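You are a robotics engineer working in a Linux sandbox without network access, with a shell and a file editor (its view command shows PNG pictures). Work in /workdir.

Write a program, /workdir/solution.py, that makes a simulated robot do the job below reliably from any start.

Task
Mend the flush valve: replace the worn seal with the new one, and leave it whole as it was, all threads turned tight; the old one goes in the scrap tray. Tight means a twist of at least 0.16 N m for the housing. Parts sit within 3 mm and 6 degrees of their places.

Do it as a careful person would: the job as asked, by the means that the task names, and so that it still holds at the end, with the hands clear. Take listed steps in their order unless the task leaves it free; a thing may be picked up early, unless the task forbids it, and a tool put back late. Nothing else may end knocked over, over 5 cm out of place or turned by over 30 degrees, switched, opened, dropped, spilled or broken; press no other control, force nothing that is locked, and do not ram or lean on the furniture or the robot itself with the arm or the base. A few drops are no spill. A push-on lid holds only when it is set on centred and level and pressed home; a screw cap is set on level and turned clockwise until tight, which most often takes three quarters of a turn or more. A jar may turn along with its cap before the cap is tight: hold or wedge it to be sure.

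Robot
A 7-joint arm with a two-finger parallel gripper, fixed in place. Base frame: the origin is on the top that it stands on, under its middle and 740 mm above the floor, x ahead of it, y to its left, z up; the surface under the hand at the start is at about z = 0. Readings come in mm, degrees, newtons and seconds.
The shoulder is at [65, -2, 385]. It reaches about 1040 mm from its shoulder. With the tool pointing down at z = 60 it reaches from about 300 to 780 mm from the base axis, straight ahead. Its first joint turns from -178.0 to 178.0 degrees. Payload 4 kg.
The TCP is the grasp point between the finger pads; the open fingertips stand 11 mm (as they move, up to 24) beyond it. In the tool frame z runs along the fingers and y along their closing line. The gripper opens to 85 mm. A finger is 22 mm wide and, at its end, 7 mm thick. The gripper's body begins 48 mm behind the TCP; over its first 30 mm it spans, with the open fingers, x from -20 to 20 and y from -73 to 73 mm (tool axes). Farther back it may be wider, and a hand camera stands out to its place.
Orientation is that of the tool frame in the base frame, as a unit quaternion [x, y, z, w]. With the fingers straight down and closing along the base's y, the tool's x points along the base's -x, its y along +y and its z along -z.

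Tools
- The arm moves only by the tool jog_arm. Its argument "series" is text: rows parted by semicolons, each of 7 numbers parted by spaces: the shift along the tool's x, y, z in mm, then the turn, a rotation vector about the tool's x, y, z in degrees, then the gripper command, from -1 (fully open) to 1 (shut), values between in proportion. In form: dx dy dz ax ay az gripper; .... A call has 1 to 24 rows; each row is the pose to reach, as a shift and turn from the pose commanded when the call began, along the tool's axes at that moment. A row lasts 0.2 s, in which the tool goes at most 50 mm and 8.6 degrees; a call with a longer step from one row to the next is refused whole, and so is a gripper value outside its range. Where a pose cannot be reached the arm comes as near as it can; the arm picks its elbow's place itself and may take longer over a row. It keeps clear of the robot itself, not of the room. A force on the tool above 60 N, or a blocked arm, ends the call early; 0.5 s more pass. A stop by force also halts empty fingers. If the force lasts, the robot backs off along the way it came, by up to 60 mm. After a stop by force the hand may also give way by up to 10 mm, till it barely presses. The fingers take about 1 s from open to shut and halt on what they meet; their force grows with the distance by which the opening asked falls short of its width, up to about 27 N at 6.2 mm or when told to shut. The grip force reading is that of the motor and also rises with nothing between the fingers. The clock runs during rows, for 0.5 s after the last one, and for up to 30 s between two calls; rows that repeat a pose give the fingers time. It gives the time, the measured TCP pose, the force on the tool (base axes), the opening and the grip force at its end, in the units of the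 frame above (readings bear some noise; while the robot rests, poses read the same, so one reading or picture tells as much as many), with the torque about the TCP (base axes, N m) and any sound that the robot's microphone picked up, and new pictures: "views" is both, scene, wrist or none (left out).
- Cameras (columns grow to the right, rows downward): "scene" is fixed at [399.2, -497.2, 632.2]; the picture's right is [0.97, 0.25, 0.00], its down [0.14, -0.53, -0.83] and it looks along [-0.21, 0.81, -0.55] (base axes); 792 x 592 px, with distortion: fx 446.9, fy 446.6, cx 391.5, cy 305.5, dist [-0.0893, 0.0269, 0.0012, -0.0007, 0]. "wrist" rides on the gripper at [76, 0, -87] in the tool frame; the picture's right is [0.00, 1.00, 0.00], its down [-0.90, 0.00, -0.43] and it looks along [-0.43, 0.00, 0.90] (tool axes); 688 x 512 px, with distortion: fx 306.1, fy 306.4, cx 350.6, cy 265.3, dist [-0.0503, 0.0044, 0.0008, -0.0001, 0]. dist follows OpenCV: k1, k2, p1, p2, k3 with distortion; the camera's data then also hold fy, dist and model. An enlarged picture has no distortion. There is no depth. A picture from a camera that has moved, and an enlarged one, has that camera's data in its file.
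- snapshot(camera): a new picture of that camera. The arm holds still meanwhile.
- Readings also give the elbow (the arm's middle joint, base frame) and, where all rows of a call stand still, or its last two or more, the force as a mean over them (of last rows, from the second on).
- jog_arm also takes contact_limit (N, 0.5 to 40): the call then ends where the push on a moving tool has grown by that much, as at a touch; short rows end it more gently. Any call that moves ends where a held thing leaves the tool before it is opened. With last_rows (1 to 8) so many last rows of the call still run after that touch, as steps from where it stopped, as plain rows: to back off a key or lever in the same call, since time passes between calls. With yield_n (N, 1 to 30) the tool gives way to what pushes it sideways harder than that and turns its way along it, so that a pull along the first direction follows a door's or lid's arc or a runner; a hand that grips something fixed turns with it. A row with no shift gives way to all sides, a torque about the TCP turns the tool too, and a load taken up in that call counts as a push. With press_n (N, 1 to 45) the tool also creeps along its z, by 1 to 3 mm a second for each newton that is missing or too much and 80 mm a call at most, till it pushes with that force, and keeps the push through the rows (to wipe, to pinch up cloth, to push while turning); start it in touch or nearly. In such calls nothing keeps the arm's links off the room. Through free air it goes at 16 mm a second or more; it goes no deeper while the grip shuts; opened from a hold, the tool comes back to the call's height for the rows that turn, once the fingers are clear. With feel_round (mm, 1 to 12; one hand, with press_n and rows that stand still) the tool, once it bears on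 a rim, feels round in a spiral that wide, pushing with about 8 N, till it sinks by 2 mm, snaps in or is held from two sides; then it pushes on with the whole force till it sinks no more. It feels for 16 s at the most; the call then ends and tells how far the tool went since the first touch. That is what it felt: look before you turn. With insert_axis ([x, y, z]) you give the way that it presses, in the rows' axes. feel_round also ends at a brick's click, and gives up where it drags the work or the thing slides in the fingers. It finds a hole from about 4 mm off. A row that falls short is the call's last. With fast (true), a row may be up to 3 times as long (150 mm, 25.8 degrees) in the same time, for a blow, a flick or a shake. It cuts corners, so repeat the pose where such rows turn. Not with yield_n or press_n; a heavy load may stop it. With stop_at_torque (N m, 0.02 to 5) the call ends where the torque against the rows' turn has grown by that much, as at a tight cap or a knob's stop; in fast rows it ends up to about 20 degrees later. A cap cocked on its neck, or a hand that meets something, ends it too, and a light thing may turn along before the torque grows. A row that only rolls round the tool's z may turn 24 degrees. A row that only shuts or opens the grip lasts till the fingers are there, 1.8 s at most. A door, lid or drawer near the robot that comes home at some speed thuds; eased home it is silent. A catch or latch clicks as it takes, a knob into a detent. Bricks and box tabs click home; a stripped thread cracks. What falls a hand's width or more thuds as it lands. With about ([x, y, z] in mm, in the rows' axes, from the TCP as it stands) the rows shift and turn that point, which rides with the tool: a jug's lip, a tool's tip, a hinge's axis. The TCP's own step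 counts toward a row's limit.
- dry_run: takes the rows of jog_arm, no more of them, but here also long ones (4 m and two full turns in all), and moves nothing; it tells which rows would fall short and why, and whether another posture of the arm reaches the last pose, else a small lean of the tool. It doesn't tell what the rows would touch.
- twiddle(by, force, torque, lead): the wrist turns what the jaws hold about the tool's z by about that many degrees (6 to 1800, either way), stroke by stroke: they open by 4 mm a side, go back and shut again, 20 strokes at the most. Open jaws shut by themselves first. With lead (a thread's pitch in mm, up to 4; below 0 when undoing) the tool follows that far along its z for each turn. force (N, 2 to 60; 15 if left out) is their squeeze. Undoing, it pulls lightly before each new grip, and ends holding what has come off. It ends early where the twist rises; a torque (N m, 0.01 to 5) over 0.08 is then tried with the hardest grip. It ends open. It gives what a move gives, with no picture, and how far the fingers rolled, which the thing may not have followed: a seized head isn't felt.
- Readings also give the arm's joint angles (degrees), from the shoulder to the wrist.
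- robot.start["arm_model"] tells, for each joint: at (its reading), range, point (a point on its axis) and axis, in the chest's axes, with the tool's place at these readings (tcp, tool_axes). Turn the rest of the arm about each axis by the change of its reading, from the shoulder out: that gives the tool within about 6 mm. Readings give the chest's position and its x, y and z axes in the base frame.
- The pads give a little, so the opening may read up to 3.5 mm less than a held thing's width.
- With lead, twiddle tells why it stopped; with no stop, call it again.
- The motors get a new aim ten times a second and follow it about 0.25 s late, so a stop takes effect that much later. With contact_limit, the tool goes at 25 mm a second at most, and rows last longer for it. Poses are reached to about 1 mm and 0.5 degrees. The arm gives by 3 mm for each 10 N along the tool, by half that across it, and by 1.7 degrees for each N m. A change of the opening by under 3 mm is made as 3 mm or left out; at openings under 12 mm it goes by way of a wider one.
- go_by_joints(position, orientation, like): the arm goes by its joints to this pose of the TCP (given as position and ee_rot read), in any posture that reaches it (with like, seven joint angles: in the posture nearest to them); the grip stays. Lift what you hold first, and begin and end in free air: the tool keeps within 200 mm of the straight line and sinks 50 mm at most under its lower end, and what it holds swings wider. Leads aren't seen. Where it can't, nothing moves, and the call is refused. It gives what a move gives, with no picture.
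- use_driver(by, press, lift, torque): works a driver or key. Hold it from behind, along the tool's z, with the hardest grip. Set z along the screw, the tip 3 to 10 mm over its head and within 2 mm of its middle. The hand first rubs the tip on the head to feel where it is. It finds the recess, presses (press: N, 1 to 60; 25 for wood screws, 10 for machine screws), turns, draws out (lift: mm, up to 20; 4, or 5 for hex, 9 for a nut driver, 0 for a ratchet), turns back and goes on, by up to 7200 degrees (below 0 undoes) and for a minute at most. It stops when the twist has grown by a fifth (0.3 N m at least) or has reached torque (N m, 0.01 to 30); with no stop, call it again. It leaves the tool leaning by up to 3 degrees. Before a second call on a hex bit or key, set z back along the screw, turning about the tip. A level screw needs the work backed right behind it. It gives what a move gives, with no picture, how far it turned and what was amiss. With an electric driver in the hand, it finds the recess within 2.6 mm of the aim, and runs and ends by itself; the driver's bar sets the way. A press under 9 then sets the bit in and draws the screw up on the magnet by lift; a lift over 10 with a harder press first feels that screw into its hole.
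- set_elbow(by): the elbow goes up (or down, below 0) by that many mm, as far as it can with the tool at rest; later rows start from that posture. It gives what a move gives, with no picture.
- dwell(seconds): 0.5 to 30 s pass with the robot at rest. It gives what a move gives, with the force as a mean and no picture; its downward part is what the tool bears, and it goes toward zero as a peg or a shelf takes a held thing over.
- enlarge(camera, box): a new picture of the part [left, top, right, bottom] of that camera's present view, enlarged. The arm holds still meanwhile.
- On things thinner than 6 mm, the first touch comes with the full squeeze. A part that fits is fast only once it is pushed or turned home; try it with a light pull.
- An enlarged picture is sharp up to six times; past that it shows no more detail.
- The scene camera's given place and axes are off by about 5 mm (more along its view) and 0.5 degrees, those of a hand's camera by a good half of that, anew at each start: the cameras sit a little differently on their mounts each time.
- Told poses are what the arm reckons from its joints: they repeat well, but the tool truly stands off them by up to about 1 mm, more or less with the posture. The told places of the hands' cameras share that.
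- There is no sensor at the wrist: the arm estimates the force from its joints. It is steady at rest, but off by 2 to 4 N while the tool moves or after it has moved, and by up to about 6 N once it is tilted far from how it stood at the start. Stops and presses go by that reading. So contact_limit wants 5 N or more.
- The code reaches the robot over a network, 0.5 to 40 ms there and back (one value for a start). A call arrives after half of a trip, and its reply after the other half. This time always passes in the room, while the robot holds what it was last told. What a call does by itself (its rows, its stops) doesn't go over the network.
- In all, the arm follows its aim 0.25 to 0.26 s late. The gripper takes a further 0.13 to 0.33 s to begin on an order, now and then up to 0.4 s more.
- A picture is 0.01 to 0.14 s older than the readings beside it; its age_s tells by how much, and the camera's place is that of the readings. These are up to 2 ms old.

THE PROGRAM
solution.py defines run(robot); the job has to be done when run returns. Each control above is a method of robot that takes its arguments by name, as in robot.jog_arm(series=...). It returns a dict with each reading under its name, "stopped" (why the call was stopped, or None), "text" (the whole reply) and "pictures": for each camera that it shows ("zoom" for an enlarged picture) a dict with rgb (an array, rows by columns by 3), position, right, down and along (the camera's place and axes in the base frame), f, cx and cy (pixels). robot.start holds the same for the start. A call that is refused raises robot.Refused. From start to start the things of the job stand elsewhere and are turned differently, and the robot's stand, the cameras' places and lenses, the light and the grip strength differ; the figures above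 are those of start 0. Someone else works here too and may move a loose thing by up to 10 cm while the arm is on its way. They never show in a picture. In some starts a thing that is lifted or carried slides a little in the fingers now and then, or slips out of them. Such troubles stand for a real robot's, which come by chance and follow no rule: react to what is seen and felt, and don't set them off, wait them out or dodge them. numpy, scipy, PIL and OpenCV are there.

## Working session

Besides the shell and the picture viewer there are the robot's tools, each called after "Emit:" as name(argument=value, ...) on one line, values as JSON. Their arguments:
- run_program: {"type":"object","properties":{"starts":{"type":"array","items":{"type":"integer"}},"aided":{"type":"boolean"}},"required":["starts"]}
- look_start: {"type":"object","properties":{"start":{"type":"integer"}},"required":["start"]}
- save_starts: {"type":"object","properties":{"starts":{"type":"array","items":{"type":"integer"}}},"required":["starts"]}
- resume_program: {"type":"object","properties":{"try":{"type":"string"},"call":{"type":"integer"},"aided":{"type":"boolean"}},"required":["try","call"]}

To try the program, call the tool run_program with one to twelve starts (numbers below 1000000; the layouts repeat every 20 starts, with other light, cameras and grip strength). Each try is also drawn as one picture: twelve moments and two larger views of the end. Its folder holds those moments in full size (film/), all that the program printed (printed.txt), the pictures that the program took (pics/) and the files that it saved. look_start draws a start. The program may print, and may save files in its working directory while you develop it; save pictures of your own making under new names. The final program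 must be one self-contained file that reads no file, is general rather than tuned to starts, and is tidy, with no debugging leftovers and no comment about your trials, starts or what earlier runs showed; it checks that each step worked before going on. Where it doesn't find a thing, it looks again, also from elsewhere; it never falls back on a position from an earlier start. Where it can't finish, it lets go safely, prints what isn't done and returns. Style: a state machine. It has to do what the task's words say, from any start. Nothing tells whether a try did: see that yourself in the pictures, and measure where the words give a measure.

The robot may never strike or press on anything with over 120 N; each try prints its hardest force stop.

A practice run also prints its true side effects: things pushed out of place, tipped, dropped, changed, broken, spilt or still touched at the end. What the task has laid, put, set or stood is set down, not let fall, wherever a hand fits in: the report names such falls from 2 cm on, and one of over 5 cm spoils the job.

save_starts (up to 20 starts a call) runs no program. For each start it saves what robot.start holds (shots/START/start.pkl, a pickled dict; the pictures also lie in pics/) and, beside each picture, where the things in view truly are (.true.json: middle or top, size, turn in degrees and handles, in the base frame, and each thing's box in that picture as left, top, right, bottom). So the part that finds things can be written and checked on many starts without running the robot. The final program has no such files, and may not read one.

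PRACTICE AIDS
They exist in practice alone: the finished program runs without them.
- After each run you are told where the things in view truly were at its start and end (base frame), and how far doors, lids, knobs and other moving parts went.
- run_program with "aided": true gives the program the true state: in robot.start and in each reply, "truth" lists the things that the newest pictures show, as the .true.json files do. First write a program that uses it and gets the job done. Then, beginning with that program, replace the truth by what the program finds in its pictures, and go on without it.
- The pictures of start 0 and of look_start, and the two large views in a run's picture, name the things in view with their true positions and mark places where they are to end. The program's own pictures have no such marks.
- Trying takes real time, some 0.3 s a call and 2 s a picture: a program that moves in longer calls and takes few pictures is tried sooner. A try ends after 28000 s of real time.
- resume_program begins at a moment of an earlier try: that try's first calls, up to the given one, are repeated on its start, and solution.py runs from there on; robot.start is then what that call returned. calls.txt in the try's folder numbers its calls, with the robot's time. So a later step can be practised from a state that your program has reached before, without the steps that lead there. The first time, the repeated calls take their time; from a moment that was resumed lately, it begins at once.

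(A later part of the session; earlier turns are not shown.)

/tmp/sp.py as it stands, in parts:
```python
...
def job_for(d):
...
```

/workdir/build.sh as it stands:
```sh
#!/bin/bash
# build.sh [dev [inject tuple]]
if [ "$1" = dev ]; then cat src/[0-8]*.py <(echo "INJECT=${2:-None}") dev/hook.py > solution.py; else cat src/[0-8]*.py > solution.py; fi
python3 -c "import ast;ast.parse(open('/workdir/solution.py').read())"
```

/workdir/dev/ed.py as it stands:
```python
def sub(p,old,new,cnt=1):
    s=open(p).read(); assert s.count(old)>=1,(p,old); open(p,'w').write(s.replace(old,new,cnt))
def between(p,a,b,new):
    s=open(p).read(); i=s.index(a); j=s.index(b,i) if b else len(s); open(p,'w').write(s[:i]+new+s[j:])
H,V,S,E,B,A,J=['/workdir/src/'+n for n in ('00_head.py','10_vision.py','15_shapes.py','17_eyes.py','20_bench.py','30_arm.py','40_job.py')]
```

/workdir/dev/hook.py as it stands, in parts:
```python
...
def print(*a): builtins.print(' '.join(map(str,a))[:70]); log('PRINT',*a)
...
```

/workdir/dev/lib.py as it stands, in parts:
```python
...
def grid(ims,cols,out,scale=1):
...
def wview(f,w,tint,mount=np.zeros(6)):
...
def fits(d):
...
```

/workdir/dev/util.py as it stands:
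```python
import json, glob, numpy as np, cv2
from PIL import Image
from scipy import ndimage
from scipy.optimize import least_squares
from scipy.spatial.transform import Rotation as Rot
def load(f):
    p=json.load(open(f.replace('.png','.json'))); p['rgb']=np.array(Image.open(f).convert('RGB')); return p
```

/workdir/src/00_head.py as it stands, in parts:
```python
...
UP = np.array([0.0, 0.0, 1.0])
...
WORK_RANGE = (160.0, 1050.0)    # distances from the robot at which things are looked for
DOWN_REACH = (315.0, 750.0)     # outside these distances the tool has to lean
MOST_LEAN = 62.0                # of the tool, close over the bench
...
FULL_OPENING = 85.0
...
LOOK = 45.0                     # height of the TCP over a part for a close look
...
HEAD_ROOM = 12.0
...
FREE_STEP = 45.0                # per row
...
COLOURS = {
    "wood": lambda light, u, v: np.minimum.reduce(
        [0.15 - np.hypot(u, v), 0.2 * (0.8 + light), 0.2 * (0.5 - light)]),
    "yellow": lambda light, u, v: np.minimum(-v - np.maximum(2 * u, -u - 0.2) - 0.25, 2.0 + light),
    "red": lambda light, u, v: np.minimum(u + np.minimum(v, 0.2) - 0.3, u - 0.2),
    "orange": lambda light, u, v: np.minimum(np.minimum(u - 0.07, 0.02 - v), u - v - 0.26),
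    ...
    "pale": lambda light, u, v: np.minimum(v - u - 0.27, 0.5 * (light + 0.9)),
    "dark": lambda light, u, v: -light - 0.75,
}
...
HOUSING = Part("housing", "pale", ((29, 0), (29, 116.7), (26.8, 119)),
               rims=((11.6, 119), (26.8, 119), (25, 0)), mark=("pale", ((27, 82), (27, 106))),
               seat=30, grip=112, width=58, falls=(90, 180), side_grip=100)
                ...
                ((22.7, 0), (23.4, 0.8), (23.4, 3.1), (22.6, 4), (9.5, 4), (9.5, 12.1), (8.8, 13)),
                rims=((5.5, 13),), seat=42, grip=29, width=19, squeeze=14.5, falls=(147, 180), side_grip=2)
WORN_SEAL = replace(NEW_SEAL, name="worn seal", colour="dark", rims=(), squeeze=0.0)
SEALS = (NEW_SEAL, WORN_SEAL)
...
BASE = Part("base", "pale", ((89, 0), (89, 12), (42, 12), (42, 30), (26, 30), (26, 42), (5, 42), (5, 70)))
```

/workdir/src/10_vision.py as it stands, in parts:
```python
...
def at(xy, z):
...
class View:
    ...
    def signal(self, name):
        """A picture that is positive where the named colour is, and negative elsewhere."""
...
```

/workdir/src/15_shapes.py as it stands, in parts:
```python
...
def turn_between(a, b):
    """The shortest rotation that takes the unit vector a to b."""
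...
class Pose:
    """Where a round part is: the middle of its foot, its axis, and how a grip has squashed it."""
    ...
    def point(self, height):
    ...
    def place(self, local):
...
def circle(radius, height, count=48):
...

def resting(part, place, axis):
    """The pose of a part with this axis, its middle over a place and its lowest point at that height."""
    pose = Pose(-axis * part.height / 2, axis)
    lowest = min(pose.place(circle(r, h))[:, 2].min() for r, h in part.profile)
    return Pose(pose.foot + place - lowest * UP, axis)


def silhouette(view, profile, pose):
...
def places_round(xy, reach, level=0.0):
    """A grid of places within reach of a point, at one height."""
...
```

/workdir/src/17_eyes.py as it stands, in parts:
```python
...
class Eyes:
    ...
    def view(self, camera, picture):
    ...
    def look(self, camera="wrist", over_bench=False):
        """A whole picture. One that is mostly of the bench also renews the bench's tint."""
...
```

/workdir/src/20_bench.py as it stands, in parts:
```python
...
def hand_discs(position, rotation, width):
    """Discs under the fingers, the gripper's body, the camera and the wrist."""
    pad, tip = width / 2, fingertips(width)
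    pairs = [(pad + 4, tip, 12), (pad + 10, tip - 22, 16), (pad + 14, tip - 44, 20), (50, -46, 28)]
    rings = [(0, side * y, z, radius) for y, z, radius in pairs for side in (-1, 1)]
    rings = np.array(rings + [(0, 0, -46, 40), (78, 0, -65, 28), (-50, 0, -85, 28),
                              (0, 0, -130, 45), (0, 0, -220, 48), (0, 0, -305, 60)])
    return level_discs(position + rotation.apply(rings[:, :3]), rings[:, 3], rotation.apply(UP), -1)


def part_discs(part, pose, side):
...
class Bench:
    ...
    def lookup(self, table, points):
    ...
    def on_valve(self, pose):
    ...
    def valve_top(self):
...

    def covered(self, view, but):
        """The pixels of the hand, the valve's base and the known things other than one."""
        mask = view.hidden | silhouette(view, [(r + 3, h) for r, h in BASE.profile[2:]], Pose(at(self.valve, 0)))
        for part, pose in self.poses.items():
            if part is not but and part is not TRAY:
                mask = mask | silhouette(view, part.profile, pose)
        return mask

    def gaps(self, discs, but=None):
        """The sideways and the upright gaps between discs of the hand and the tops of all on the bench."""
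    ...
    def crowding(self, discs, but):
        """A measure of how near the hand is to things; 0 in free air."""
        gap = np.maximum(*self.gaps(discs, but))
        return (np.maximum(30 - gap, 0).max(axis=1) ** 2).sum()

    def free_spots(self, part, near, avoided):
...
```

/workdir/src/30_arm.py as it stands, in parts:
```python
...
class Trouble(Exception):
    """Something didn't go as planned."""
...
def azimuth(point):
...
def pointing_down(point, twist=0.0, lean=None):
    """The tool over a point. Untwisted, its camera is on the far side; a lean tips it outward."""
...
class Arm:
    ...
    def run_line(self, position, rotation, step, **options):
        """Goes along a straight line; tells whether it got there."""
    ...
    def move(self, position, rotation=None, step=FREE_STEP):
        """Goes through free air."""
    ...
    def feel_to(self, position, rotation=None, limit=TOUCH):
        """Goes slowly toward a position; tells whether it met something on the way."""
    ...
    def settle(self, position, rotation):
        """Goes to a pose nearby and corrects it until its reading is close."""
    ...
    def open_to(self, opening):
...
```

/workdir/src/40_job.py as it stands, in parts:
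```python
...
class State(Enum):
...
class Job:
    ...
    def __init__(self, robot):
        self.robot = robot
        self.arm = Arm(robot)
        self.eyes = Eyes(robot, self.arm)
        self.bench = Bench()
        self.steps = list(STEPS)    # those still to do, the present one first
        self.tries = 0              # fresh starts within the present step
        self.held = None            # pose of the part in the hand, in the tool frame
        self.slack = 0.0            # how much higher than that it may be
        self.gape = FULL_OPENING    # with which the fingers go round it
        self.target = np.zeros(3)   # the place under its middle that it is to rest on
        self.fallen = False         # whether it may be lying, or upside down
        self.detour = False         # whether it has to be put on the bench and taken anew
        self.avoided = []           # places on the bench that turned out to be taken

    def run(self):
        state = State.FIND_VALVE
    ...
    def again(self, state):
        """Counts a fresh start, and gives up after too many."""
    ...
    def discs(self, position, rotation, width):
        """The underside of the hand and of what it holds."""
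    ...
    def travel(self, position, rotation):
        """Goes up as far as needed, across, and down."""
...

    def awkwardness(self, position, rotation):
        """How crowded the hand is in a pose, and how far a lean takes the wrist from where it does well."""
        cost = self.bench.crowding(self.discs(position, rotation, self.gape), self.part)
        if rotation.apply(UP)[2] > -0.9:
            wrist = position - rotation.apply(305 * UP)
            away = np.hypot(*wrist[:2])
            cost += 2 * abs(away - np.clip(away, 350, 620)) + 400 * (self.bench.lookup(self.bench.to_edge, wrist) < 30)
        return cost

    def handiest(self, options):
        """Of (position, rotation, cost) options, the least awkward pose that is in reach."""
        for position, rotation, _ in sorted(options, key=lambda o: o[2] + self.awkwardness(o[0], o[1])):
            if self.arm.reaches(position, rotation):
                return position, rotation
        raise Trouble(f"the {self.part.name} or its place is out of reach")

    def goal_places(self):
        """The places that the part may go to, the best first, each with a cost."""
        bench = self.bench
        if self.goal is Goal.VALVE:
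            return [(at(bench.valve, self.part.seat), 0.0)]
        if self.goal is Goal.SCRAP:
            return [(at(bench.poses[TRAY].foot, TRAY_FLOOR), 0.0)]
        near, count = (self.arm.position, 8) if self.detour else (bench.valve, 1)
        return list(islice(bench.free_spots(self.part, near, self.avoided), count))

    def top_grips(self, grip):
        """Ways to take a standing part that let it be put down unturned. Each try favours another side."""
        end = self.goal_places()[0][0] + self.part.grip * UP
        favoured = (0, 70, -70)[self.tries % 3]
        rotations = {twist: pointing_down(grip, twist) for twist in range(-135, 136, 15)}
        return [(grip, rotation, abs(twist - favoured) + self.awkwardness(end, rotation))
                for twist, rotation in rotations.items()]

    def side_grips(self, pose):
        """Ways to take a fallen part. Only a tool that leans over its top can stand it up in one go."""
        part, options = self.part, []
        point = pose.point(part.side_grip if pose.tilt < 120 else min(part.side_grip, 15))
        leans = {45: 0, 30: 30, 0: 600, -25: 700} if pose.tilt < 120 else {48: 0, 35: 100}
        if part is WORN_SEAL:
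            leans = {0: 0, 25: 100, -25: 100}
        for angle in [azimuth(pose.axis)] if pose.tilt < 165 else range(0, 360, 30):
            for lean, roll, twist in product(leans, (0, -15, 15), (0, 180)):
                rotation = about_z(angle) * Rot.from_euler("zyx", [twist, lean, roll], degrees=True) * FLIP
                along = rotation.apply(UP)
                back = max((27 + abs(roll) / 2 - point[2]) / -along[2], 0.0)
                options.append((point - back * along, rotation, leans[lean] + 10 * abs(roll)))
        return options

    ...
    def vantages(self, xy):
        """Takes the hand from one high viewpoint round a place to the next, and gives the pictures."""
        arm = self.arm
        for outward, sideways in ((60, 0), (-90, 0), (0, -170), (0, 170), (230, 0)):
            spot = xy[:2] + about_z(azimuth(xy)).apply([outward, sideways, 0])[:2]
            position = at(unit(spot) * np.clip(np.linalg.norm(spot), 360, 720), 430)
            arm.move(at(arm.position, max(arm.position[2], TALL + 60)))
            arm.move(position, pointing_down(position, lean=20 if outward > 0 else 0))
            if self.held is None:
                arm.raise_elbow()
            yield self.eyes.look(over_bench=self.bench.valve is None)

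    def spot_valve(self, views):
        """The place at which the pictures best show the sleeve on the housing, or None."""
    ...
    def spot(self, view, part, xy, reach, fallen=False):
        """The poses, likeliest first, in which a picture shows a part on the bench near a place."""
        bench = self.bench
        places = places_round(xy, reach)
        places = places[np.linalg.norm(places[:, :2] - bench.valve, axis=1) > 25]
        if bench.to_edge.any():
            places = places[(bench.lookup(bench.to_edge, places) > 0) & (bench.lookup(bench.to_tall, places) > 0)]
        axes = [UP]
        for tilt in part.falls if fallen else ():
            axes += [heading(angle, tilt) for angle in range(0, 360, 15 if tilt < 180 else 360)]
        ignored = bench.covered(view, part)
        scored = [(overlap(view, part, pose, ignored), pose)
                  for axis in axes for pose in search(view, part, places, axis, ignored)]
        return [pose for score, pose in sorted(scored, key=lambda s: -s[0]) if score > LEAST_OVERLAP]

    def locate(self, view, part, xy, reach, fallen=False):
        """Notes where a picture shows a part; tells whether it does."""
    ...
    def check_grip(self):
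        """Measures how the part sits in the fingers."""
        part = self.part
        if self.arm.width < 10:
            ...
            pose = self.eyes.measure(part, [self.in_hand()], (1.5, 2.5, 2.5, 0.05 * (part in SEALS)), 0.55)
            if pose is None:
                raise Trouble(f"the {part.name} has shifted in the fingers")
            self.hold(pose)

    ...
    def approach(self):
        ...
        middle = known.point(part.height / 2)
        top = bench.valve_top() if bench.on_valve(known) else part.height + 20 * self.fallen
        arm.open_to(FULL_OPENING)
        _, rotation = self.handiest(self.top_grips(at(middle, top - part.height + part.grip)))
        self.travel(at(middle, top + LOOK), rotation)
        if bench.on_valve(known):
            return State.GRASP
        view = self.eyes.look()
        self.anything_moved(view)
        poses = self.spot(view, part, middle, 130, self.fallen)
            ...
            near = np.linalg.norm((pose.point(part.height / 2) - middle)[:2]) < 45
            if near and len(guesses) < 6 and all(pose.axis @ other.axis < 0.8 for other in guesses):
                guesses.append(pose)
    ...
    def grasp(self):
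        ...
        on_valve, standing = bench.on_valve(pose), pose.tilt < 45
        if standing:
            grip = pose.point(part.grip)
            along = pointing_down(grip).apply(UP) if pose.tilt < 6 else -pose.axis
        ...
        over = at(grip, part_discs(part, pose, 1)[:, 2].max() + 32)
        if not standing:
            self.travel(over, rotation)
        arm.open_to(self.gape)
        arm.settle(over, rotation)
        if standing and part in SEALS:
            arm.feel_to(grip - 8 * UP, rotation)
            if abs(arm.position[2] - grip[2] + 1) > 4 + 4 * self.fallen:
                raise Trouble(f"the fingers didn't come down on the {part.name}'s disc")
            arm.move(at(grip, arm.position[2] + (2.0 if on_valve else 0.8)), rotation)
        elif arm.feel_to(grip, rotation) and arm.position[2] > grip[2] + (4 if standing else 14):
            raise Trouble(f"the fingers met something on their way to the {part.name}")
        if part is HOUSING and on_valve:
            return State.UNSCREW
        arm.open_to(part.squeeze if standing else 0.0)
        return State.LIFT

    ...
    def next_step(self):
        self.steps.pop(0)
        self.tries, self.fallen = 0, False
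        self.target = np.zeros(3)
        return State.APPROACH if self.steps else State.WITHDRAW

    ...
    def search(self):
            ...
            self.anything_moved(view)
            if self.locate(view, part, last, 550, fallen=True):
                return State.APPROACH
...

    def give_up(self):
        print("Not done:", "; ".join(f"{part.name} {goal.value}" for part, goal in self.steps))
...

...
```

Emit:
run_program(starts=[12,13,14,15,16,17,18,19])

```text
start 12: the program ran to its end; ended at 401 s after 275 calls; force stops 0; side effects: none; picture: runs/034_start12/film.png
truly, at the start (base frame, mm): new seal middle [715.0, -52.0, 7.0], turned -129.0 degrees; piston middle [550.0, 55.0, 115.0], turned 0.0 degrees; overflow sleeve middle [550.0, 55.0, 174.0], turned 0.0 degrees; housing middle [550.0, 55.0, 90.0], turned 0.0 degrees; worn seal middle [550.0, 55.0, 49.0], turned 0.0 degrees; scrap top [865.0, 57.0, 4.0], turned -22.0 degrees
truly, at the end (base frame, mm): new seal middle [715.0, -52.0, 7.0], turned -129.0 degrees; piston middle [480.0, -60.0, 69.0], turned 0.0 degrees; blue float middle [480.0, -60.0, 57.0], turned 0.0 degrees; green float middle [480.0, -60.0, 80.0], turned 0.0 degrees; overflow sleeve middle [420.0, 51.0, 25.0], turned 144.0 degrees; housing middle [661.0, 140.0, 60.0], turned -170.0 degrees; worn seal middle [866.0, 57.0, 11.0], turned -3.0 degrees; scrap top [866.0, 58.0, 4.0], turned -22.0 degrees; scrap tray middle [866.0, 58.0, 13.0], turned -22.0 degrees
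verify: the worn seal doesn't sit right in the scrap tray
search: the arm didn't get where it was sent
search: the arm didn't get where it was sent
search: the arm didn't get where it was sent
search: the arm didn't get where it was sent
search: the arm didn't get where it was sent
search: the arm didn't get where it was sent
search: the arm didn't get where it was sent
search: the arm didn't get where it was sent
search: the arm didn't get where it was sent
search: the arm didn't get where it was sent
search: the arm didn't get where it was sent
search: the arm didn't get where it was sent
Not done: worn seal in the scrap tray; new seal on the valve

start 13: the program ran to its end; ended at 386 s after 468 calls; force stops 0; side effects: none; picture: runs/034_start13/film.png
truly, at the start (base frame, mm): new seal middle [439.0, -30.0, 7.0], turned -53.0 degrees; piston middle [450.0, 105.0, 115.0], turned 0.0 degrees; overflow sleeve middle [450.0, 105.0, 174.0], turned 0.0 degrees; housing middle [450.0, 105.0, 90.0], turned 0.0 degrees; worn seal middle [450.0, 105.0, 49.0], turned 0.0 degrees; scrap top [670.0, 80.0, 4.0], turned -95.0 degrees
truly, at the end (base frame, mm): new seal middle [439.0, -30.0, 7.0], turned -53.0 degrees; piston middle [320.0, 121.0, 69.0], turned 0.0 degrees; blue float middle [319.0, 121.0, 57.0], turned 0.0 degrees; green float middle [319.0, 121.0, 80.0], turned 0.0 degrees; overflow sleeve middle [390.0, 220.0, 25.0], turned 1.0 degrees; housing middle [571.0, 180.0, 60.0], turned -170.0 degrees; worn seal middle [491.0, 100.0, 33.0], turned 2.0 degrees; scrap top [670.0, 80.0, 4.0], turned -95.0 degrees
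DROPPED worn seal [505.9  99.1 111.9]
carry: injected
approach: the worn seal or its place is out of reach
approach: the worn seal or its place is out of reach
approach: the worn seal or its place is out of reach
approach: the worn seal or its place is out of reach
approach: the worn seal or its place is out of reach
approach: the worn seal or its place is out of reach
approach: the worn seal or its place is out of reach
approach: the worn seal or its place is out of reach
approach: the worn seal or its place is out of reach
approach: the worn seal or its place is out of reach
approach: the worn seal or its place is out of reach
approach: the worn seal or its place is out of reach
Not done: worn seal in the scrap tray

start 14: the program ran to its end; ended at 494 s after 347 calls; force stops 0; side effects: fv worn was dropped, not set down; picture: runs/034_start14/film.png
truly, at the start (base frame, mm): new seal middle [720.0, 92.0, 7.0], turned 126.0 degrees; piston middle [500.0, 105.0, 115.0], turned 0.0 degrees; overflow sleeve middle [500.0, 105.0, 174.0], turned 0.0 degrees; housing middle [500.0, 105.0, 90.0], turned 0.0 degrees; worn seal middle [500.0, 105.0, 49.0], turned 0.0 degrees; scrap top [847.0, 34.0, 4.0], turned 61.0 degrees; leaflet middle [603.0, 386.0, 133.0], turned -2.0 degrees
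truly, at the end (base frame, mm): new seal middle [734.0, 99.0, 7.0], turned 117.0 degrees; piston middle [610.0, 171.0, 69.0], turned 0.0 degrees; blue float middle [610.0, 171.0, 57.0], turned 0.0 degrees; green float middle [610.0, 171.0, 80.0], turned 0.0 degrees; overflow sleeve middle [369.0, 100.0, 25.0], turned -140.0 degrees; housing middle [611.0, 20.0, 60.0], turned -150.0 degrees; worn seal middle [698.0, 101.0, 7.0], turned -88.0 degrees; scrap top [847.0, 34.0, 4.0], turned 61.0 degrees; scrap tray middle [847.0, 34.0, 13.0], turned 61.0 degrees; leaflet middle [603.0, 386.0, 133.0], turned -2.0 degrees
DROPPED worn seal [708.7  59.8 164.8]
carry: injected
lift: the fingers missed the worn seal
search: the arm didn't get where it was sent
approach: the worn seal isn't where it was
lift: the fingers missed the worn seal
approach: the worn seal isn't where it was
approach: the worn seal isn't where it was
lift: the fingers missed the worn seal
approach: the worn seal isn't where it was
search: the arm didn't get where it was sent
lift: the fingers missed the worn seal
grasp: the part slipped out of the fingers
approach: the worn seal isn't where it was
Not done: worn seal in the scrap tray

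start 15: the program ran to its end; ended at 406 s after 299 calls; force stops 0; side effects: fv worn was dropped, not set down; picture: runs/034_start15/film.png
truly, at the start (base frame, mm): new seal middle [722.0, 16.0, 7.0], turned -63.0 degrees; piston middle [550.0, 5.0, 115.0], turned 0.0 degrees; overflow sleeve middle [550.0, 5.0, 174.0], turned 0.0 degrees; housing middle [550.0, 5.0, 90.0], turned 0.0 degrees; worn seal middle [550.0, 5.0, 49.0], turned 0.0 degrees; scrap top [761.0, -117.0, 4.0], turned -30.0 degrees; leaflet middle [691.0, 300.0, 133.0], turned -3.0 degrees
truly, at the end (base frame, mm): new seal middle [722.0, 16.0, 7.0], turned -63.0 degrees; piston middle [631.0, -99.0, 69.0], turned 0.0 degrees; blue float middle [631.0, -99.0, 57.0], turned 0.0 degrees; green float middle [631.0, -99.0, 80.0], turned 0.0 degrees; overflow sleeve middle [421.0, 0.0, 25.0], turned -141.0 degrees; housing middle [462.0, 110.0, 60.0], turned -89.0 degrees; worn seal middle [759.0, -120.0, 11.0], turned -28.0 degrees; scrap top [761.0, -117.0, 4.0], turned -30.0 degrees; scrap tray middle [761.0, -117.0, 13.0], turned -30.0 degrees
DROPPED worn seal [ 758.0 -121.0  163.1]
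carry: injected
search: the arm didn't get where it was sent
search: the arm didn't get where it was sent
search: the arm didn't get where it was sent
search: the arm didn't get where it was sent
search: the arm didn't get where it was sent
search: the arm didn't get where it was sent
search: the arm didn't get where it was sent
search: the arm didn't get where it was sent
search: the arm didn't get where it was sent
search: the arm didn't get where it was sent
search: the arm didn't get where it was sent
search: the arm didn't get where it was sent
Not done: worn seal in the scrap tray

start 16: the program ran to its end; ended at 420 s after 304 calls; force stops 0; side effects: fv worn was dropped, not set down; picture: runs/034_start16/film.png
truly, at the start (base frame, mm): new seal middle [550.0, -94.0, 7.0], turned -35.0 degrees; piston middle [500.0, 55.0, 115.0], turned 0.0 degrees; overflow sleeve middle [500.0, 55.0, 174.0], turned 0.0 degrees; housing middle [500.0, 55.0, 90.0], turned 0.0 degrees; worn seal middle [500.0, 55.0, 49.0], turned 0.0 degrees; scrap top [709.0, -43.0, 4.0], turned 27.0 degrees; leaflet middle [600.0, 261.0, 133.0], turned -4.0 degrees
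truly, at the end (base frame, mm): new seal middle [550.0, -94.0, 7.0], turned -35.0 degrees; piston middle [629.0, 59.0, 69.0], turned 0.0 degrees; blue float middle [629.0, 60.0, 57.0], turned 0.0 degrees; green float middle [629.0, 60.0, 80.0], turned 0.0 degrees; overflow sleeve middle [369.0, 59.0, 25.0], turned -140.0 degrees; housing middle [410.0, -51.0, 60.0], turned -110.0 degrees; worn seal middle [701.0, -31.0, 11.0], turned -38.0 degrees; scrap top [709.0, -43.0, 4.0], turned 27.0 degrees; scrap tray middle [709.0, -43.0, 13.0], turned 27.0 degrees
DROPPED worn seal [717.3 -38.8 177.9]
carry: injected
search: the arm didn't get where it was sent
search: the arm didn't get where it was sent
search: the arm didn't get where it was sent
search: the arm didn't get where it was sent
search: the arm didn't get where it was sent
search: the arm didn't get where it was sent
search: the arm didn't get where it was sent
search: the arm didn't get where it was sent
search: the arm didn't get where it was sent
search: the arm didn't get where it was sent
search: the arm didn't get where it was sent
search: the arm didn't get where it was sent
Not done: worn seal in the scrap tray

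start 17: the program ran to its end; ended at 253 s after 196 calls; force stops 0; side effects: none; picture: runs/034_start17/film.png
truly, at the start (base frame, mm): new seal middle [374.0, 511.0, 7.0], turned 133.0 degrees; piston middle [385.0, 322.0, 115.0], turned 45.0 degrees; overflow sleeve middle [385.0, 322.0, 174.0], turned 45.0 degrees; housing middle [385.0, 322.0, 90.0], turned 45.0 degrees; worn seal middle [385.0, 322.0, 49.0], turned 45.0 degrees; scrap top [548.0, 487.0, 4.0], turned -163.0 degrees
truly, at the end (base frame, mm): new seal middle [385.0, 321.0, 49.0], turned 130.0 degrees; piston middle [509.0, 359.0, 69.0], turned 45.0 degrees; blue float middle [509.0, 359.0, 57.0], turned 45.0 degrees; green float middle [509.0, 359.0, 80.0], turned 45.0 degrees; overflow sleeve middle [269.0, 381.0, 25.0], turned 45.0 degrees; housing middle [290.0, 220.0, 60.0], turned -125.0 degrees; worn seal middle [556.0, 490.0, 11.0], turned 32.0 degrees; scrap top [548.0, 487.0, 4.0], turned -163.0 degrees; scrap tray middle [548.0, 487.0, 13.0], turned -163.0 degrees; leaflet middle [258.0, 646.0, 133.0], turned 35.0 degrees
DROPPED new seal [380.0 416.0 111.0]
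carry: injected

start 18: the program ran to its end; ended at 268 s after 196 calls; force stops 0; side effects: none; picture: runs/034_start18/film.png
truly, at the start (base frame, mm): new seal middle [452.0, -16.0, 7.0], turned 164.0 degrees; piston middle [500.0, 105.0, 115.0], turned 0.0 degrees; overflow sleeve middle [500.0, 105.0, 174.0], turned 0.0 degrees; housing middle [500.0, 105.0, 90.0], turned 0.0 degrees; worn seal middle [500.0, 105.0, 49.0], turned 0.0 degrees; scrap top [665.0, 122.0, 4.0], turned -27.0 degrees; scrap tray middle [665.0, 122.0, 13.0], turned -27.0 degrees
truly, at the end (base frame, mm): new seal middle [500.0, 104.0, 49.0], turned 163.0 degrees; piston middle [600.0, 9.0, 69.0], turned 0.0 degrees; blue float middle [600.0, 9.0, 57.0], turned 0.0 degrees; green float middle [600.0, 9.0, 80.0], turned 0.0 degrees; overflow sleeve middle [369.0, 109.0, 25.0], turned 20.0 degrees; housing middle [410.0, 220.0, 60.0], turned -170.0 degrees; worn seal middle [670.0, 117.0, 11.0], turned -2.0 degrees; scrap top [666.0, 122.0, 4.0], turned -27.0 degrees; scrap tray middle [666.0, 122.0, 13.0], turned -27.0 degrees; leaflet middle [530.0, 389.0, 133.0], turned -2.0 degrees
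DROPPED new seal [459.3   1.9 110.1]
carry: injected

start 19: the program ran to its end; ended at 260 s after 202 calls; force stops 0; side effects: none; picture: runs/034_start19/film.png
truly, at the start (base frame, mm): new seal middle [591.0, -119.0, 7.0], turned 40.0 degrees; piston middle [450.0, 5.0, 115.0], turned 0.0 degrees; overflow sleeve middle [450.0, 5.0, 174.0], turned 0.0 degrees; housing middle [450.0, 5.0, 90.0], turned 0.0 degrees; worn seal middle [450.0, 5.0, 49.0], turned 0.0 degrees; scrap top [741.0, -149.0, 4.0], turned 2.0 degrees
truly, at the end (base frame, mm): new seal middle [449.0, 5.0, 49.0], turned 37.0 degrees; piston middle [340.0, -70.0, 69.0], turned 0.0 degrees; blue float middle [340.0, -70.0, 57.0], turned 0.0 degrees; green float middle [340.0, -70.0, 80.0], turned 0.0 degrees; overflow sleeve middle [581.0, 10.0, 25.0], turned 0.0 degrees; housing middle [330.0, 79.0, 60.0], turned -170.0 degrees; worn seal middle [748.0, -145.0, 11.0], turned -12.0 degrees; scrap top [742.0, -149.0, 4.0], turned 2.0 degrees; leaflet middle [511.0, 252.0, 133.0], turned -18.0 degrees
DROPPED new seal [548.8 -82.2 110.9]
carry: injected
```

```bash
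cd /workdir && N=14 python3 /tmp/lg.py runs/034_start{12,13}; N=60 python3 /tmp/lg.py runs/034_start14
```

```text
== runs/034_start12
 ! 139 183.8 [852.7, 55.9, 40.0] row 15: F 16.4
[release] 139
[verify] 142 t=187.8 worn seal [851.8 55.9 70.6] w 85.0 j7 -6.7
PRINT verify: the worn seal doesn't sit right in the scrap tray
[recover] 143
[search] 147 t=193.8 worn seal [851.6 56.2 244.1] w 84.6 j7 -4.8
 fit 150 [554.0 54.6 54.7] moved [ 4.2 0.3 -5.8] tilt 2.1 az 169 found 0.50 ov 0.14 | 2nd tilt 2.4 az 6 found 0.45 ov 0.14
 ! 155 207.7 [718.8, 46.4, 429.4] time: 207.7
position: [718.8, 46.4, 429.4]
ee_ro 84.6
PRINT search: the arm didn't get where it was sent
[recover] 155
[search] 157 t=208.4 worn seal [718.9 46.9 429.7] w 84.6 j7 -0.5
 fit 160 [552.4 54.4 51.3] moved [2.6 0.1 2.8] tilt 2.4 az -15 found 0.52 ov 0.10 | 2nd tilt 1.8 az 171 found 0.50 ov 0.10
== runs/034_start13
 ! 125 168.1 [449.9, 104.3, 69.4] row 5: F 30.0
[lift] 127 t=170.1 worn seal [451.2 105.0 71.7] w 18.7 j7 -6.2
[carry] 128
 DROPPED worn seal [505.9 99.1 111.9]
PRINT carry: injected
[recover] 131
[search] 134 t=176.8 worn seal [505.2 99.2 244.0] w 85.2 j7 -3.4
 fit 137 [453.0 104.3 52.6] moved [ 2.5 -0.2 4.1] tilt 3.8 az -123 found 0.59 ov 0.26 | 2nd tilt 4.1 az -167 found 0.56 ov 0.25
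[approach] 143 t=188.9 worn seal [416.9 82.5 430.5] w 85.2 j7 -2.9
 dry row 3 (row 3: the arm would meet the robot's body; short by 50.0 mm and 0.0 degree
 dry row 9 (row 9: the arm would meet the robot's body; short by 50.0 mm and 0.0 degree
 dry row 3 (row 3: the arm would meet the robot's body; short by 51.0 mm and 0.0 degree
 dry row 8 (row 8: the arm would meet the robot's body; short by 51.0 mm and 0.0 degree
 dry row 9 (row 9: the arm would meet the robot's body; short by 51.0 mm and 0.0 degree
== runs/034_start14
 ! 122 171.0 [500.0, 105.2, 69.5] row 5: F 29.9
[lift] 124 t=173.1 worn seal [501.2 105.1 71.6] w 18.7 j7 -19.8
[carry] 125
 DROPPED worn seal [708.7 59.8 164.8]
PRINT carry: injected
[recover] 129
[search] 132 t=181.8 worn seal [708.2 59.1 243.8] w 85.1 j7 -8.9
 fit 135 [505.1 105.9 57.5] moved [ 4.9 1.1 -3.0] tilt 4.6 az -177 found 0.65 ov 0.24 | 2nd tilt 1.8 az -118 found 0.64 ov 0.24
[approach] 138 t=193.4 worn seal [718.0 61.3 428.3] w 85.1 j7 -2.7
 fit 142 [692.4 77.9 16.7] moved [ 0.2 1.7 10.2] tilt 16.5 az -153 found 0.74 ov 0.69 | 2nd tilt 161.2 az 47 found 0.59 ov 0.68
[grasp] 142 t=196.9 worn seal [698.9 79.3 78.5] w 85.1 j7 63.0
 ! 145 203.8 [687.0, 74.8, 36.6] row 7: F 30.4
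[lift] 147 t=206.0 worn seal [686.5 75.4 37.3] w 0.0 j7 56.7
PRINT lift: the fingers missed the worn seal
[recover] 147
[search] 151 t=211.5 worn seal [685.9 75.2 244.2] w 85.1 j7 62.0
 fit 154 [503.7 104.7 53.0] moved [ 3.5 -0.1 4.5] tilt 1.6 az -118 found 0.65 ov 0.26 | 2nd tilt 0.9 az -147 found 0.65 ov 0.25
 ! 162 228.4 [700.5, -76.8, 428.8] time: 228.4
position: [700.5, -76.8, 428.8]
ee_r 85.1
PRINT search: the arm didn't get where it was sent
[recover] 162
[search] 164 t=229.1 worn seal [700.4 -76.7 429.2] w 85.1 j7 0.7
 fit 167 [503.9 105.7 56.4] moved [ 3.7 0.9 -4.1] tilt 3.9 az 172 found 0.66 ov 0.24 | 2nd tilt 1.7 az -120 found 0.63 ov 0.24
[approach] 170 t=241.2 worn seal [716.2 80.6 430.0] w 85.1 j7 -2.5
 fit 174 [694.7 78.9 7.7] moved [ 2.1 -4.2 -2.4] tilt 161.1 az 23 found 0.92 ov 0.24 | 2nd tilt 12.7 az -152 found 0.51 ov 0.27
PRINT approach: the worn seal isn't where it was
[recover] 174
[search] 178 t=250.0 worn seal [701.3 80.4 243.4] w 85.1 j7 -15.5
 fit 181 [503.9 104.8 53.6] moved [ 3.7 -0.0 -6.9] tilt 0.9 az -146 found 0.65 ov 0.26 | 2nd tilt 1.6 az -115 found 0.63 ov 0.26
[approach] 184 t=262.8 worn seal [714.9 81.9 428.9] w 85.1 j7 -2.4
 fit 188 [695.0 78.6 8.3] moved [ 1.9 1.6 -2.0] tilt 161.2 az 34 found 0.87 ov 0.75 | 2nd tilt 16.3 az -153 found 0.74 ov 0.75
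[grasp] 188 t=267.0 worn seal [697.1 82.9 78.3] w 85.1 j7 63.1
 dry row 4, 5 (row 4: joint 4 at its end ; short by 7.0 mm and 12
 dry row 5 (row 5: joint 4 at its end ; short by 64.0 mm and 2.0 
[lift] 200 t=279.0 worn seal [697.3 75.5 41.2] w 11.2 j7 32.9
PRINT lift: the fingers missed the worn seal
[recover] 200
[search] 204 t=284.7 worn seal [695.7 76.7 237.8] w 85.1 j7 28.7
 fit 207 [504.3 105.4 56.3] moved [ 4.1 0.5 -4.2] tilt 3.4 az 162 found 0.62 ov 0.25 | 2nd tilt 1.4 az -112 found 0.62 ov 0.25
[approach] 210 t=295.5 worn seal [716.1 80.6 428.9] w 85.1 j7 -2.5
 fit 214 [691.2 85.0 8.0] moved [ 0.7 1.3 -2.2] tilt 162.4 az 8 found 0.93 ov 0.11 | 2nd tilt 14.6 az -171 found 0.73 ov 0.14
PRINT approach: the worn seal isn't where it was
[recover] 214
[search] 218 t=306.4 worn seal [699.8 88.6 244.0] w 84.7 j7 -15.9
 fit 221 [504.6 105.8 56.6] moved [ 4.4 1.0 -3.9] tilt 4.0 az 174 found 0.67 ov 0.25 | 2nd tilt 1.7 az -115 found 0.64 ov 0.26
[approach] 224 t=317.2 worn seal [714.8 91.6 429.7] w 84.7 j7 -2.7
 fit 228 [689.8 84.6 16.6] moved [ 3.7 -1.2 10.1] tilt 14.6 az -171 found 0.74 ov 0.32 | 2nd tilt 179.2 az -50 found 0.32 ov 0.37
PRINT approach: the worn seal isn't where it was
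[recover] 228
[search] 232 t=327.6 worn seal [698.6 90.9 244.1] w 85.1 j7 -16.2
 fit 235 [504.6 105.9 56.3] moved [ 4.4 1.0 -4.2] tilt 3.5 az 170 found 0.62 ov 0.25 | 2nd tilt 0.6 az -132 found 0.57 ov 0.26
[approach] 238 t=339.8 worn seal [713.1 91.7 428.6] w 85.1 j7 -3.0
 fit 242 [689.6 84.4 16.3] moved [-0.2 6.3 9.8] tilt 14.4 az -170 found 0.71 ov 0.49 | 2nd tilt 163.1 az 35 found 0.62 ov 0.45
[grasp] 242 t=343.2 worn seal [693.6 85.9 79.1] w 85.1 j7 62.9
 ! 248 351.5 [683.6, 84.2, 36.5] row 6: F 29.9
[lift] 250 t=353.5 worn seal [684.1 83.0 37.5] w 0.0 j7 46.1
PRINT lift: the fingers missed the worn seal
[recover] 250
[search] 254 t=359.2 worn seal [684.8 83.2 244.0] w 84.7 j7 55.0
```

```bash
cd /workdir && O=1 python3 /tmp/v.py /tmp/a.png runs/034_start14 135 142 174 188 214 228 runs/034_start13 137 runs/034_start12 150; ls runs/034_start12/pics | sort -n | sed -n '1,200p' | grep -n png | sed -n 28,40p; ls runs/034_start13/pics | sort -n | grep png | sed -n 26,36p
```

```text
56:139_zoom.png
58:152_wrist.png
60:156_wrist.png
62:166_wrist.png
64:174_zoom.png
66:177_wrist.png
68:185_zoom.png
70:188_wrist.png
72:196_zoom.png
74:199_wrist.png
76:207_zoom.png
78:210_wrist.png
80:218_zoom.png
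124_zoom.png
125_wrist.png
135_zoom.png
151_wrist.png
159_zoom.png
162_wrist.png
165_wrist.png
190_zoom.png
194_wrist.png
219_zoom.png
223_wrist.png
```

View /tmp/a.png

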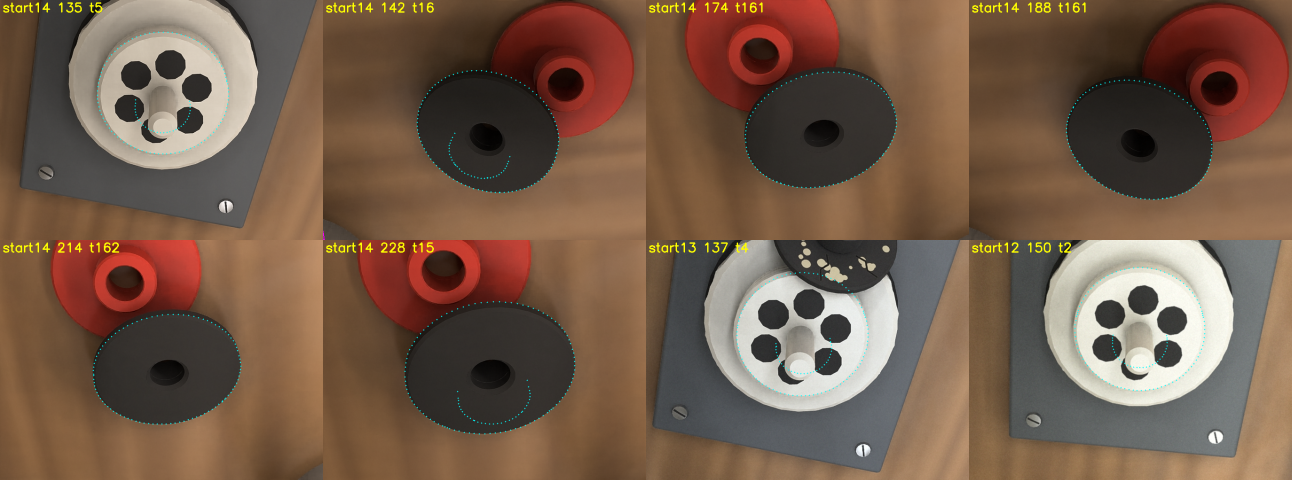

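```bash
cd /workdir && cat > /tmp/c.py <<'E'
exec(open('/workdir/dev/lib.py').read())
COLOURS['dark2']=lambda light,u,v: np.minimum(-light-0.3,np.maximum(v-u-0.2,-light-1.3))
ims=[]
for d,fs in (('runs/034_start12',['156_wrist','166_wrist']),('runs/034_start13',['162_wrist','165_wrist']),('runs/034_start15',None),('runs/034_start14',None)):
    F=fits(d)[-1]
    if fs is None:
        W=sorted(glob.glob(d+'/pics/*_wrist.png'),key=lambda f:int(os.path.basename(f).split('_')[0])); fs=[os.path.basename(W[k])[:-4] for k in ((14,) if d[-1]=='5' else (15,))]
    for f in fs:
        v=wview(f'{d}/pics/{f}.png',85,F['tint'],F['mount']); im=v.rgb.copy(); im2=im.copy()
        im2[v.signal('dark')>0]=(0,0,255); im2[v.signal('dark2')>0]=(255,0,255); im2[(v.signal('dark2')>0)&(v.signal('dark')>0)]=(0,255,0); im2[v.hidden]=0
        ims+=[im,im2]
grid(ims,4,'/tmp/a.png',.47)
E
python3 /tmp/c.py
```

```text
(no output)
```

View /tmp/a.png

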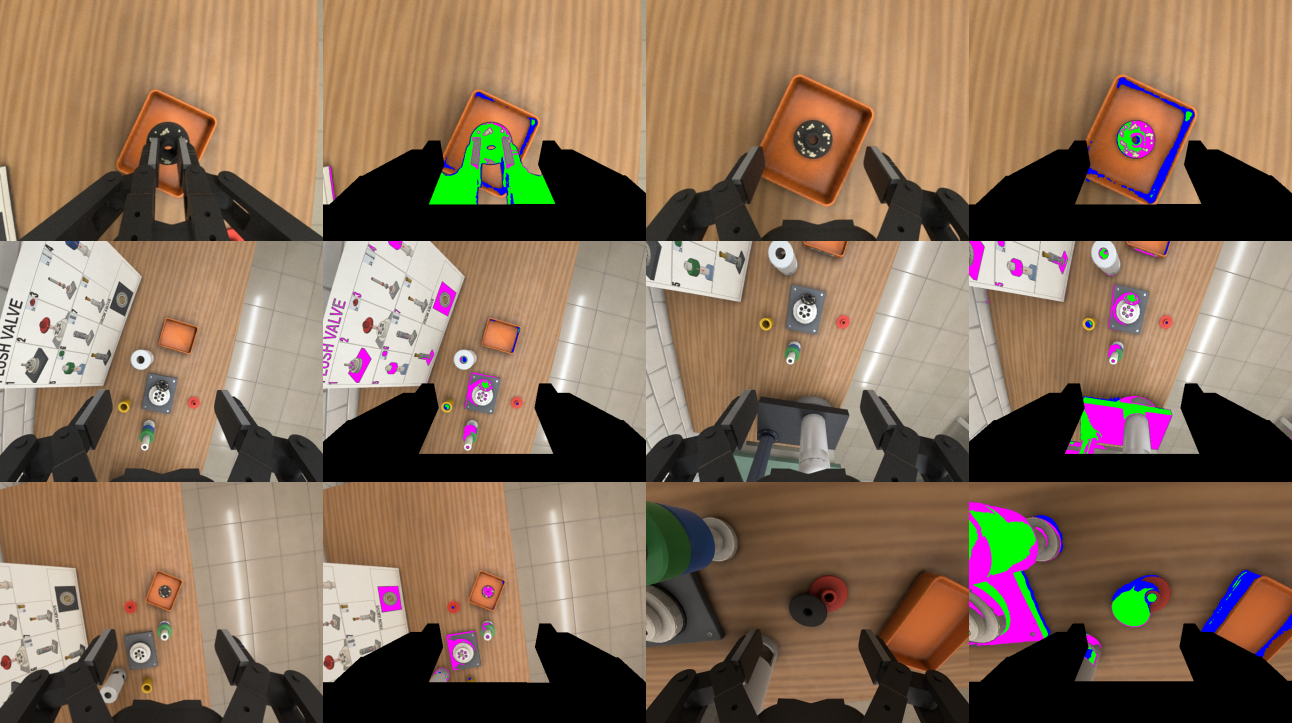

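```bash
cd /workdir && python3 - <<'E'
exec(open('/workdir/dev/ed.py').read())
sub(H,'''lambda light, u, v: -light - 0.75,''','''lambda light, u, v: np.minimum(-light - 0.3, np.maximum(v - u - 0.2, -light - 1.3)),''')
sub(H,"falls=(147, 180)","falls=(20, 160, 180)")
sub(H,"rims=((5.5, 13),), seat=42","rims=((5.5, 13), (5.5, 0)), seat=42")
sub(H,"DOWN_REACH =","SHOULDER = np.array([60.0, 0.0, 385.0])\nWRIST_RANGE = (275.0, 695.0)    # distances from the shoulder at which the wrist does well\nHAND_LENGTH = 305.0             # from the wrist to the TCP\nDOWN_REACH =")
sub(B,"(0, 0, -305, 60)","(0, 0, -HAND_LENGTH, 60)")
sub(B,'''        mask = view.hidden | silhouette(view, [(r + 3, h) for r, h in BASE.profile[2:]], Pose(at(self.valve, 0)))
''','''        base = [(r + 2, h) for r, h in BASE.profile[2 if but is HOUSING else 4:]]
        mask = view.hidden | silhouette(view, base, Pose(at(self.valve, 0)))
''')
sub(B,"    def covered(",'''    def places(self, xy, reach, fallen):
        """The places near a point on which a part may rest. One that fell may be on the valve's base."""
        places = places_round(xy, reach)
        if self.to_edge.any():
            places = places[(self.lookup(self.to_edge, places) > 0) & (self.lookup(self.to_tall, places) > 0)]
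        away = np.linalg.norm(places[:, :2] - self.valve, axis=1)
        steps = [places[(away > 20) & (away < r + 10)] + h * UP for r, h in BASE.profile[1:-1:2] if fallen]
        return np.vstack([places[away > 55], *steps])

    def covered(''')
sub(B,"        return (np.maximum(30 - gap, 0).max(axis=1) ** 2).sum()","        gap = gap.min(axis=1)\n        return (4 * np.maximum(15 - gap, 0) ** 2 + 2 * np.maximum(40 - gap, 0)).sum()")
sub(B,"        gap = np.maximum(*self.gaps(discs, but))\n        gap = gap.min(axis=1)\n","        gap = np.maximum(*self.gaps(discs, but)).min(axis=1)\n")
sub(J,"        self.avoided = []           # places on the bench that turned out to be taken\n","        self.avoided = []           # places on the bench that turned out to be taken\n        self.misled = []            # places where the part seemed to be, but wasn't found\n")
between(J,"    def awkwardness(","    def handiest(",'''    def awkwardness(self, position, rotation):
        """How crowded the hand is in a pose, and how far the wrist is from where it does well."""
        bench = self.bench
        wrist = position - rotation.apply(HAND_LENGTH * UP)
        stretch = np.linalg.norm(wrist - SHOULDER)
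        overhang = rotation.apply(UP)[2] > -0.95 and bench.lookup(bench.to_edge, wrist) < 30
        return (bench.crowding(self.discs(position, rotation, self.gape), self.part)
                + 15 * abs(stretch - np.clip(stretch, *WRIST_RANGE)) + 400 * overhang)

''')
between(J,"    def top_grips(","    def side_grips(",'''    def top_grips(self, pose):
        """Ways to take a standing part, leaning only if need be. Each try favours another side."""
        part, options = self.part, []
        pinch = min(part.grip, part.height - 4)
        end = self.goal_places()[0][0] + part.grip * UP
        slant = turn_between(UP, pose.axis if pose.tilt > 6 else UP)
        for twist in range(-135, 136, 15):
            straight = pointing_down(pose.foot, twist, lean=0)
            cost = abs(twist - (0, 70, -70)[self.tries % 3]) + 0.3 * self.awkwardness(end, straight)
            for lean in (0,) if self.bench.on_valve(pose) else (0, -20, 20, -35, 35):
                rotation = slant * straight * Rot.from_euler("y", lean, degrees=True)
                position = pose.point(pinch) - rotation.apply((part.grip - pinch) * UP)
                options.append((position, rotation, cost + 700 * (lean != 0) + 5 * abs(lean)))
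        return options

''')
sub(J,"        for angle in [azimuth(pose.axis)] if pose.tilt < 165","        for angle in [azimuth(pose.axis)] if pose.tilt < 150")
sub(J,"back = max((27 + abs(roll) / 2 - point[2]) / -along[2], 0.0)","back = max((floor + abs(roll) / 2 - point[2]) / -along[2], 0.0)")
sub(J,"        leans = {45: 0, 30: 30, 0: 600","        floor = max(underside(part, pose), 0.0) + (25 if part is WORN_SEAL else 27)\n        leans = {45: 0, 30: 30, 0: 600")
sub(S,'''def resting(part, place, axis):''','''def underside(part, pose):
    return min(pose.place(circle(r, h))[:, 2].min() for r, h in part.profile)


def resting(part, place, axis):''')
sub(S,'''    lowest = min(pose.place(circle(r, h))[:, 2].min() for r, h in part.profile)
    return Pose(pose.foot + place - lowest * UP, axis)''','''    return Pose(pose.foot + place - underside(part, pose) * UP, axis)''')
sub(J,'''            arm.move(position, pointing_down(position, lean=20 if outward > 0 else 0))
''','''            arm.run_line(position, pointing_down(position, lean=20 if outward > 0 else 0), FREE_STEP)
''')
sub(J,"np.clip(np.linalg.norm(spot), 360, 720)","np.clip(np.linalg.norm(spot), 360, 670)")
sub(J,'''            yield self.eyes.look(over_bench=self.bench.valve is None)
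''','''            yield self.eyes.look(over_bench=self.bench.valve is None)
        yield self.eyes.look("scene")
''')
between(J,"        bench = self.bench\n        places = places_round(xy, reach)","        axes = [UP]","        places = self.bench.places(xy, reach, fallen)\n")
sub(J,"        ignored = bench.covered(view, part)\n        scored","        ignored = self.bench.covered(view, part)\n        scored")
between(J,"        top = bench.valve_top() if bench.on_valve(known)","        if bench.on_valve(known):\n            return State.GRASP",'''        arm.open_to(FULL_OPENING)
        position, rotation = self.handiest(self.top_grips(Pose(at(middle, known.foot[2]))))
        top = known.foot[2] + part.height + 20 * self.fallen
        position = at(position, max(top, bench.valve_top() * bench.on_valve(known)) + LOOK)
        headroom = bench.headroom(self.discs(position, rotation, FULL_OPENING))
        self.travel(position + max(HEAD_ROOM - headroom, 0.0) * UP, rotation)
''')
sub(J,"            if near and len(guesses) < 6 and all(pose.axis @ other.axis < 0.8 for","            if near and len(guesses) < 8 and all(pose.axis @ other.axis < 0.9 for")
sub(J,'''        if pose is None:
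            raise Trouble(f"the {part.name} isn't where it was")''','''        if pose is None:
            self.misled += [middle] * self.fallen
            raise Trouble(f"the {part.name} isn't where it was")''')
between(J,"        if standing:\n            grip = pose.point(part.grip)","            arm.move(at(grip, arm.position[2] + (2.0",'''        if not standing:
            self.gape = min(2 * part.radius + 24, FULL_OPENING)
        grip, rotation = self.handiest(self.top_grips(pose) if standing else self.side_grips(pose))
        self.detour = part is not WORN_SEAL and (pose.tilt > 6 or rotation.apply(UP)[2] > -0.995)
        way = pose.axis if standing and pose.tilt > 6 else UP
        over = grip + (part_discs(part, pose, 1)[:, 2].max() + 32 - grip[2]) * way
        self.travel(over, rotation)
        arm.open_to(self.gape)
        arm.settle(over, rotation)
        if standing and part in SEALS:
            arm.feel_to(grip - 8 * way, rotation)
            if abs(arm.position[2] - grip[2] + 1) > (8 if self.fallen or self.detour else 4):
                raise Trouble(f"the fingers didn't come down on the {part.name}'s disc")
''')
sub(J,"            arm.move(at(grip, arm.position[2] + (2.0 if on_valve else 0.8)), rotation)","            arm.move(grip + ((arm.position - grip) @ way + (2.0 if on_valve else 0.8)) * way, rotation)")
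between(J,"            if self.locate(view, part, last, 550, fallen=True):","    def give_up(",'''            for pose in self.spot(view, part, last, 800, fallen=True):
                if all(np.linalg.norm(pose.point(part.height / 2) - other) > 40 for other in self.misled):
                    bench.poses[part] = pose
                    return State.APPROACH
        if self.misled:
            self.misled = []
            return self.again(State.SEARCH)
        print(f"The {part.name} is nowhere to be seen.")
        return State.GIVE_UP

''')
sub(J,"        self.tries, self.fallen = 0, False\n","        self.tries, self.fallen, self.misled = 0, False, []\n")
E
sed -i 's/ps=j.spot(v,part,F\[.guess.\].point(part.height\/2),130,True)/ps=j.spot(v,part,F["guess"].point(part.height\/2),int(os.environ.get("R",130)),True)/' /tmp/sp.py
R=500 python3 /tmp/sp.py runs/034_start12 150 160 runs/034_start14 142 174 214; python3 - <<'E'
exec(open('/tmp/sp.py').read().split('for a in')[0])
import time
for d,fs in (('runs/034_start13',['162_wrist','165_wrist']),):
    F=fits(d)[-1]; j=job_for(d)
    for f in fs:
        v=wview(f'{d}/pics/{f}.png',85,F['tint'],F['mount']); t=time.time(); ps=j.spot(v,WORN_SEAL,j.bench.valve,800,True)
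        print(f,time.time()-t,[(int(p.tilt),int(azimuth(p.axis)),p.point(6)) for p in ps[:4]])
E
./build.sh dev "(0,[3,4],(0.1,0.9),'stop')"
```

```text
start12 156_wrist.png [(160, -75, 0.68), (160, -59, 0.68), (160, -165, 0.67), (20, 15, 0.67), (160, -90, 0.67)] [801.8 -21.7   9.0]
start12 166_wrist.png [(20, 135, 0.66), (159, -45, 0.64), (160, 14, 0.64), (160, -59, 0.63), (160, 29, 0.62)] [865.8  58.3  13.6]
start12 166_wrist.png [(20, 135, 0.66), (159, -45, 0.64), (160, 14, 0.64), (160, -59, 0.63), (160, 29, 0.62)] [865.8  58.3  13.6]
start12 177_wrist.png [(160, 29, 0.68), (160, 14, 0.67), (159, 45, 0.66), (160, 59, 0.64), (160, 75, 0.62)] [465.8 -61.7   9.1]
start14 161_wrist.png [(20, -149, 0.9), (20, -165, 0.9), (20, 180, 0.9), (20, -135, 0.89), (20, -120, 0.87)] [691.5  78.7  13.9]
start14 165_wrist.png [(20, 165, 0.84), (160, 14, 0.84), (20, 180, 0.83), (19, 119, 0.83), (20, 150, 0.82)] [691.5  78.7  13.6]
start14 197_wrist.png [(160, 29, 0.9), (160, 14, 0.9), (159, 45, 0.89), (0, 0, 0.88), (160, 0, 0.88)] [696.6  79.2   9.1]
start14 200_wrist.png [(160, 29, 0.91), (159, 45, 0.89), (160, 14, 0.88), (160, 0, 0.86), (160, 59, 0.85)] [696.6  79.2   9.1]
start14 241_wrist.png [(20, -149, 0.9), (20, -165, 0.89), (20, -135, 0.89), (20, 180, 0.88), (20, -120, 0.87)] [691.3  83.0  13.9]
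start14 244_wrist.png [(160, 14, 0.83), (160, 0, 0.82), (160, -14, 0.82), (160, -59, 0.81), (159, -45, 0.81)] [691.3  83.0   9.0]
162_wrist 1.3262572288513184 [(160, 14, array([306.2, 128.5,   9.5])), (160, 75, array([302.4, 128.4,   9.5])), (160, 29, array([306.3, 128.4,   9.6])), (20, -149, array([298.6, 128.6,  13.4]))]
165_wrist 1.1198136806488037 [(160, 14, array([486.2, 108.5,  21.5])), (20, -45, array([486.3, 104.6,  49.1])), (160, -165, array([484.6, 108.6,  21.5])), (160, -14, array([490.2, 100.6,  21.5]))]
```

```bash
cd /workdir && python3 - <<'E'
exec(open('/workdir/dev/ed.py').read())
sub(J,"if near and len(guesses) < 8 and all(pose.axis @ other.axis < 0.9 for","if near and all(pose.axis @ other.axis < 0.95 for")
E
./build.sh dev "(0,[3,4],(0.1,0.9),'stop')"
```

```text
(no output)
```

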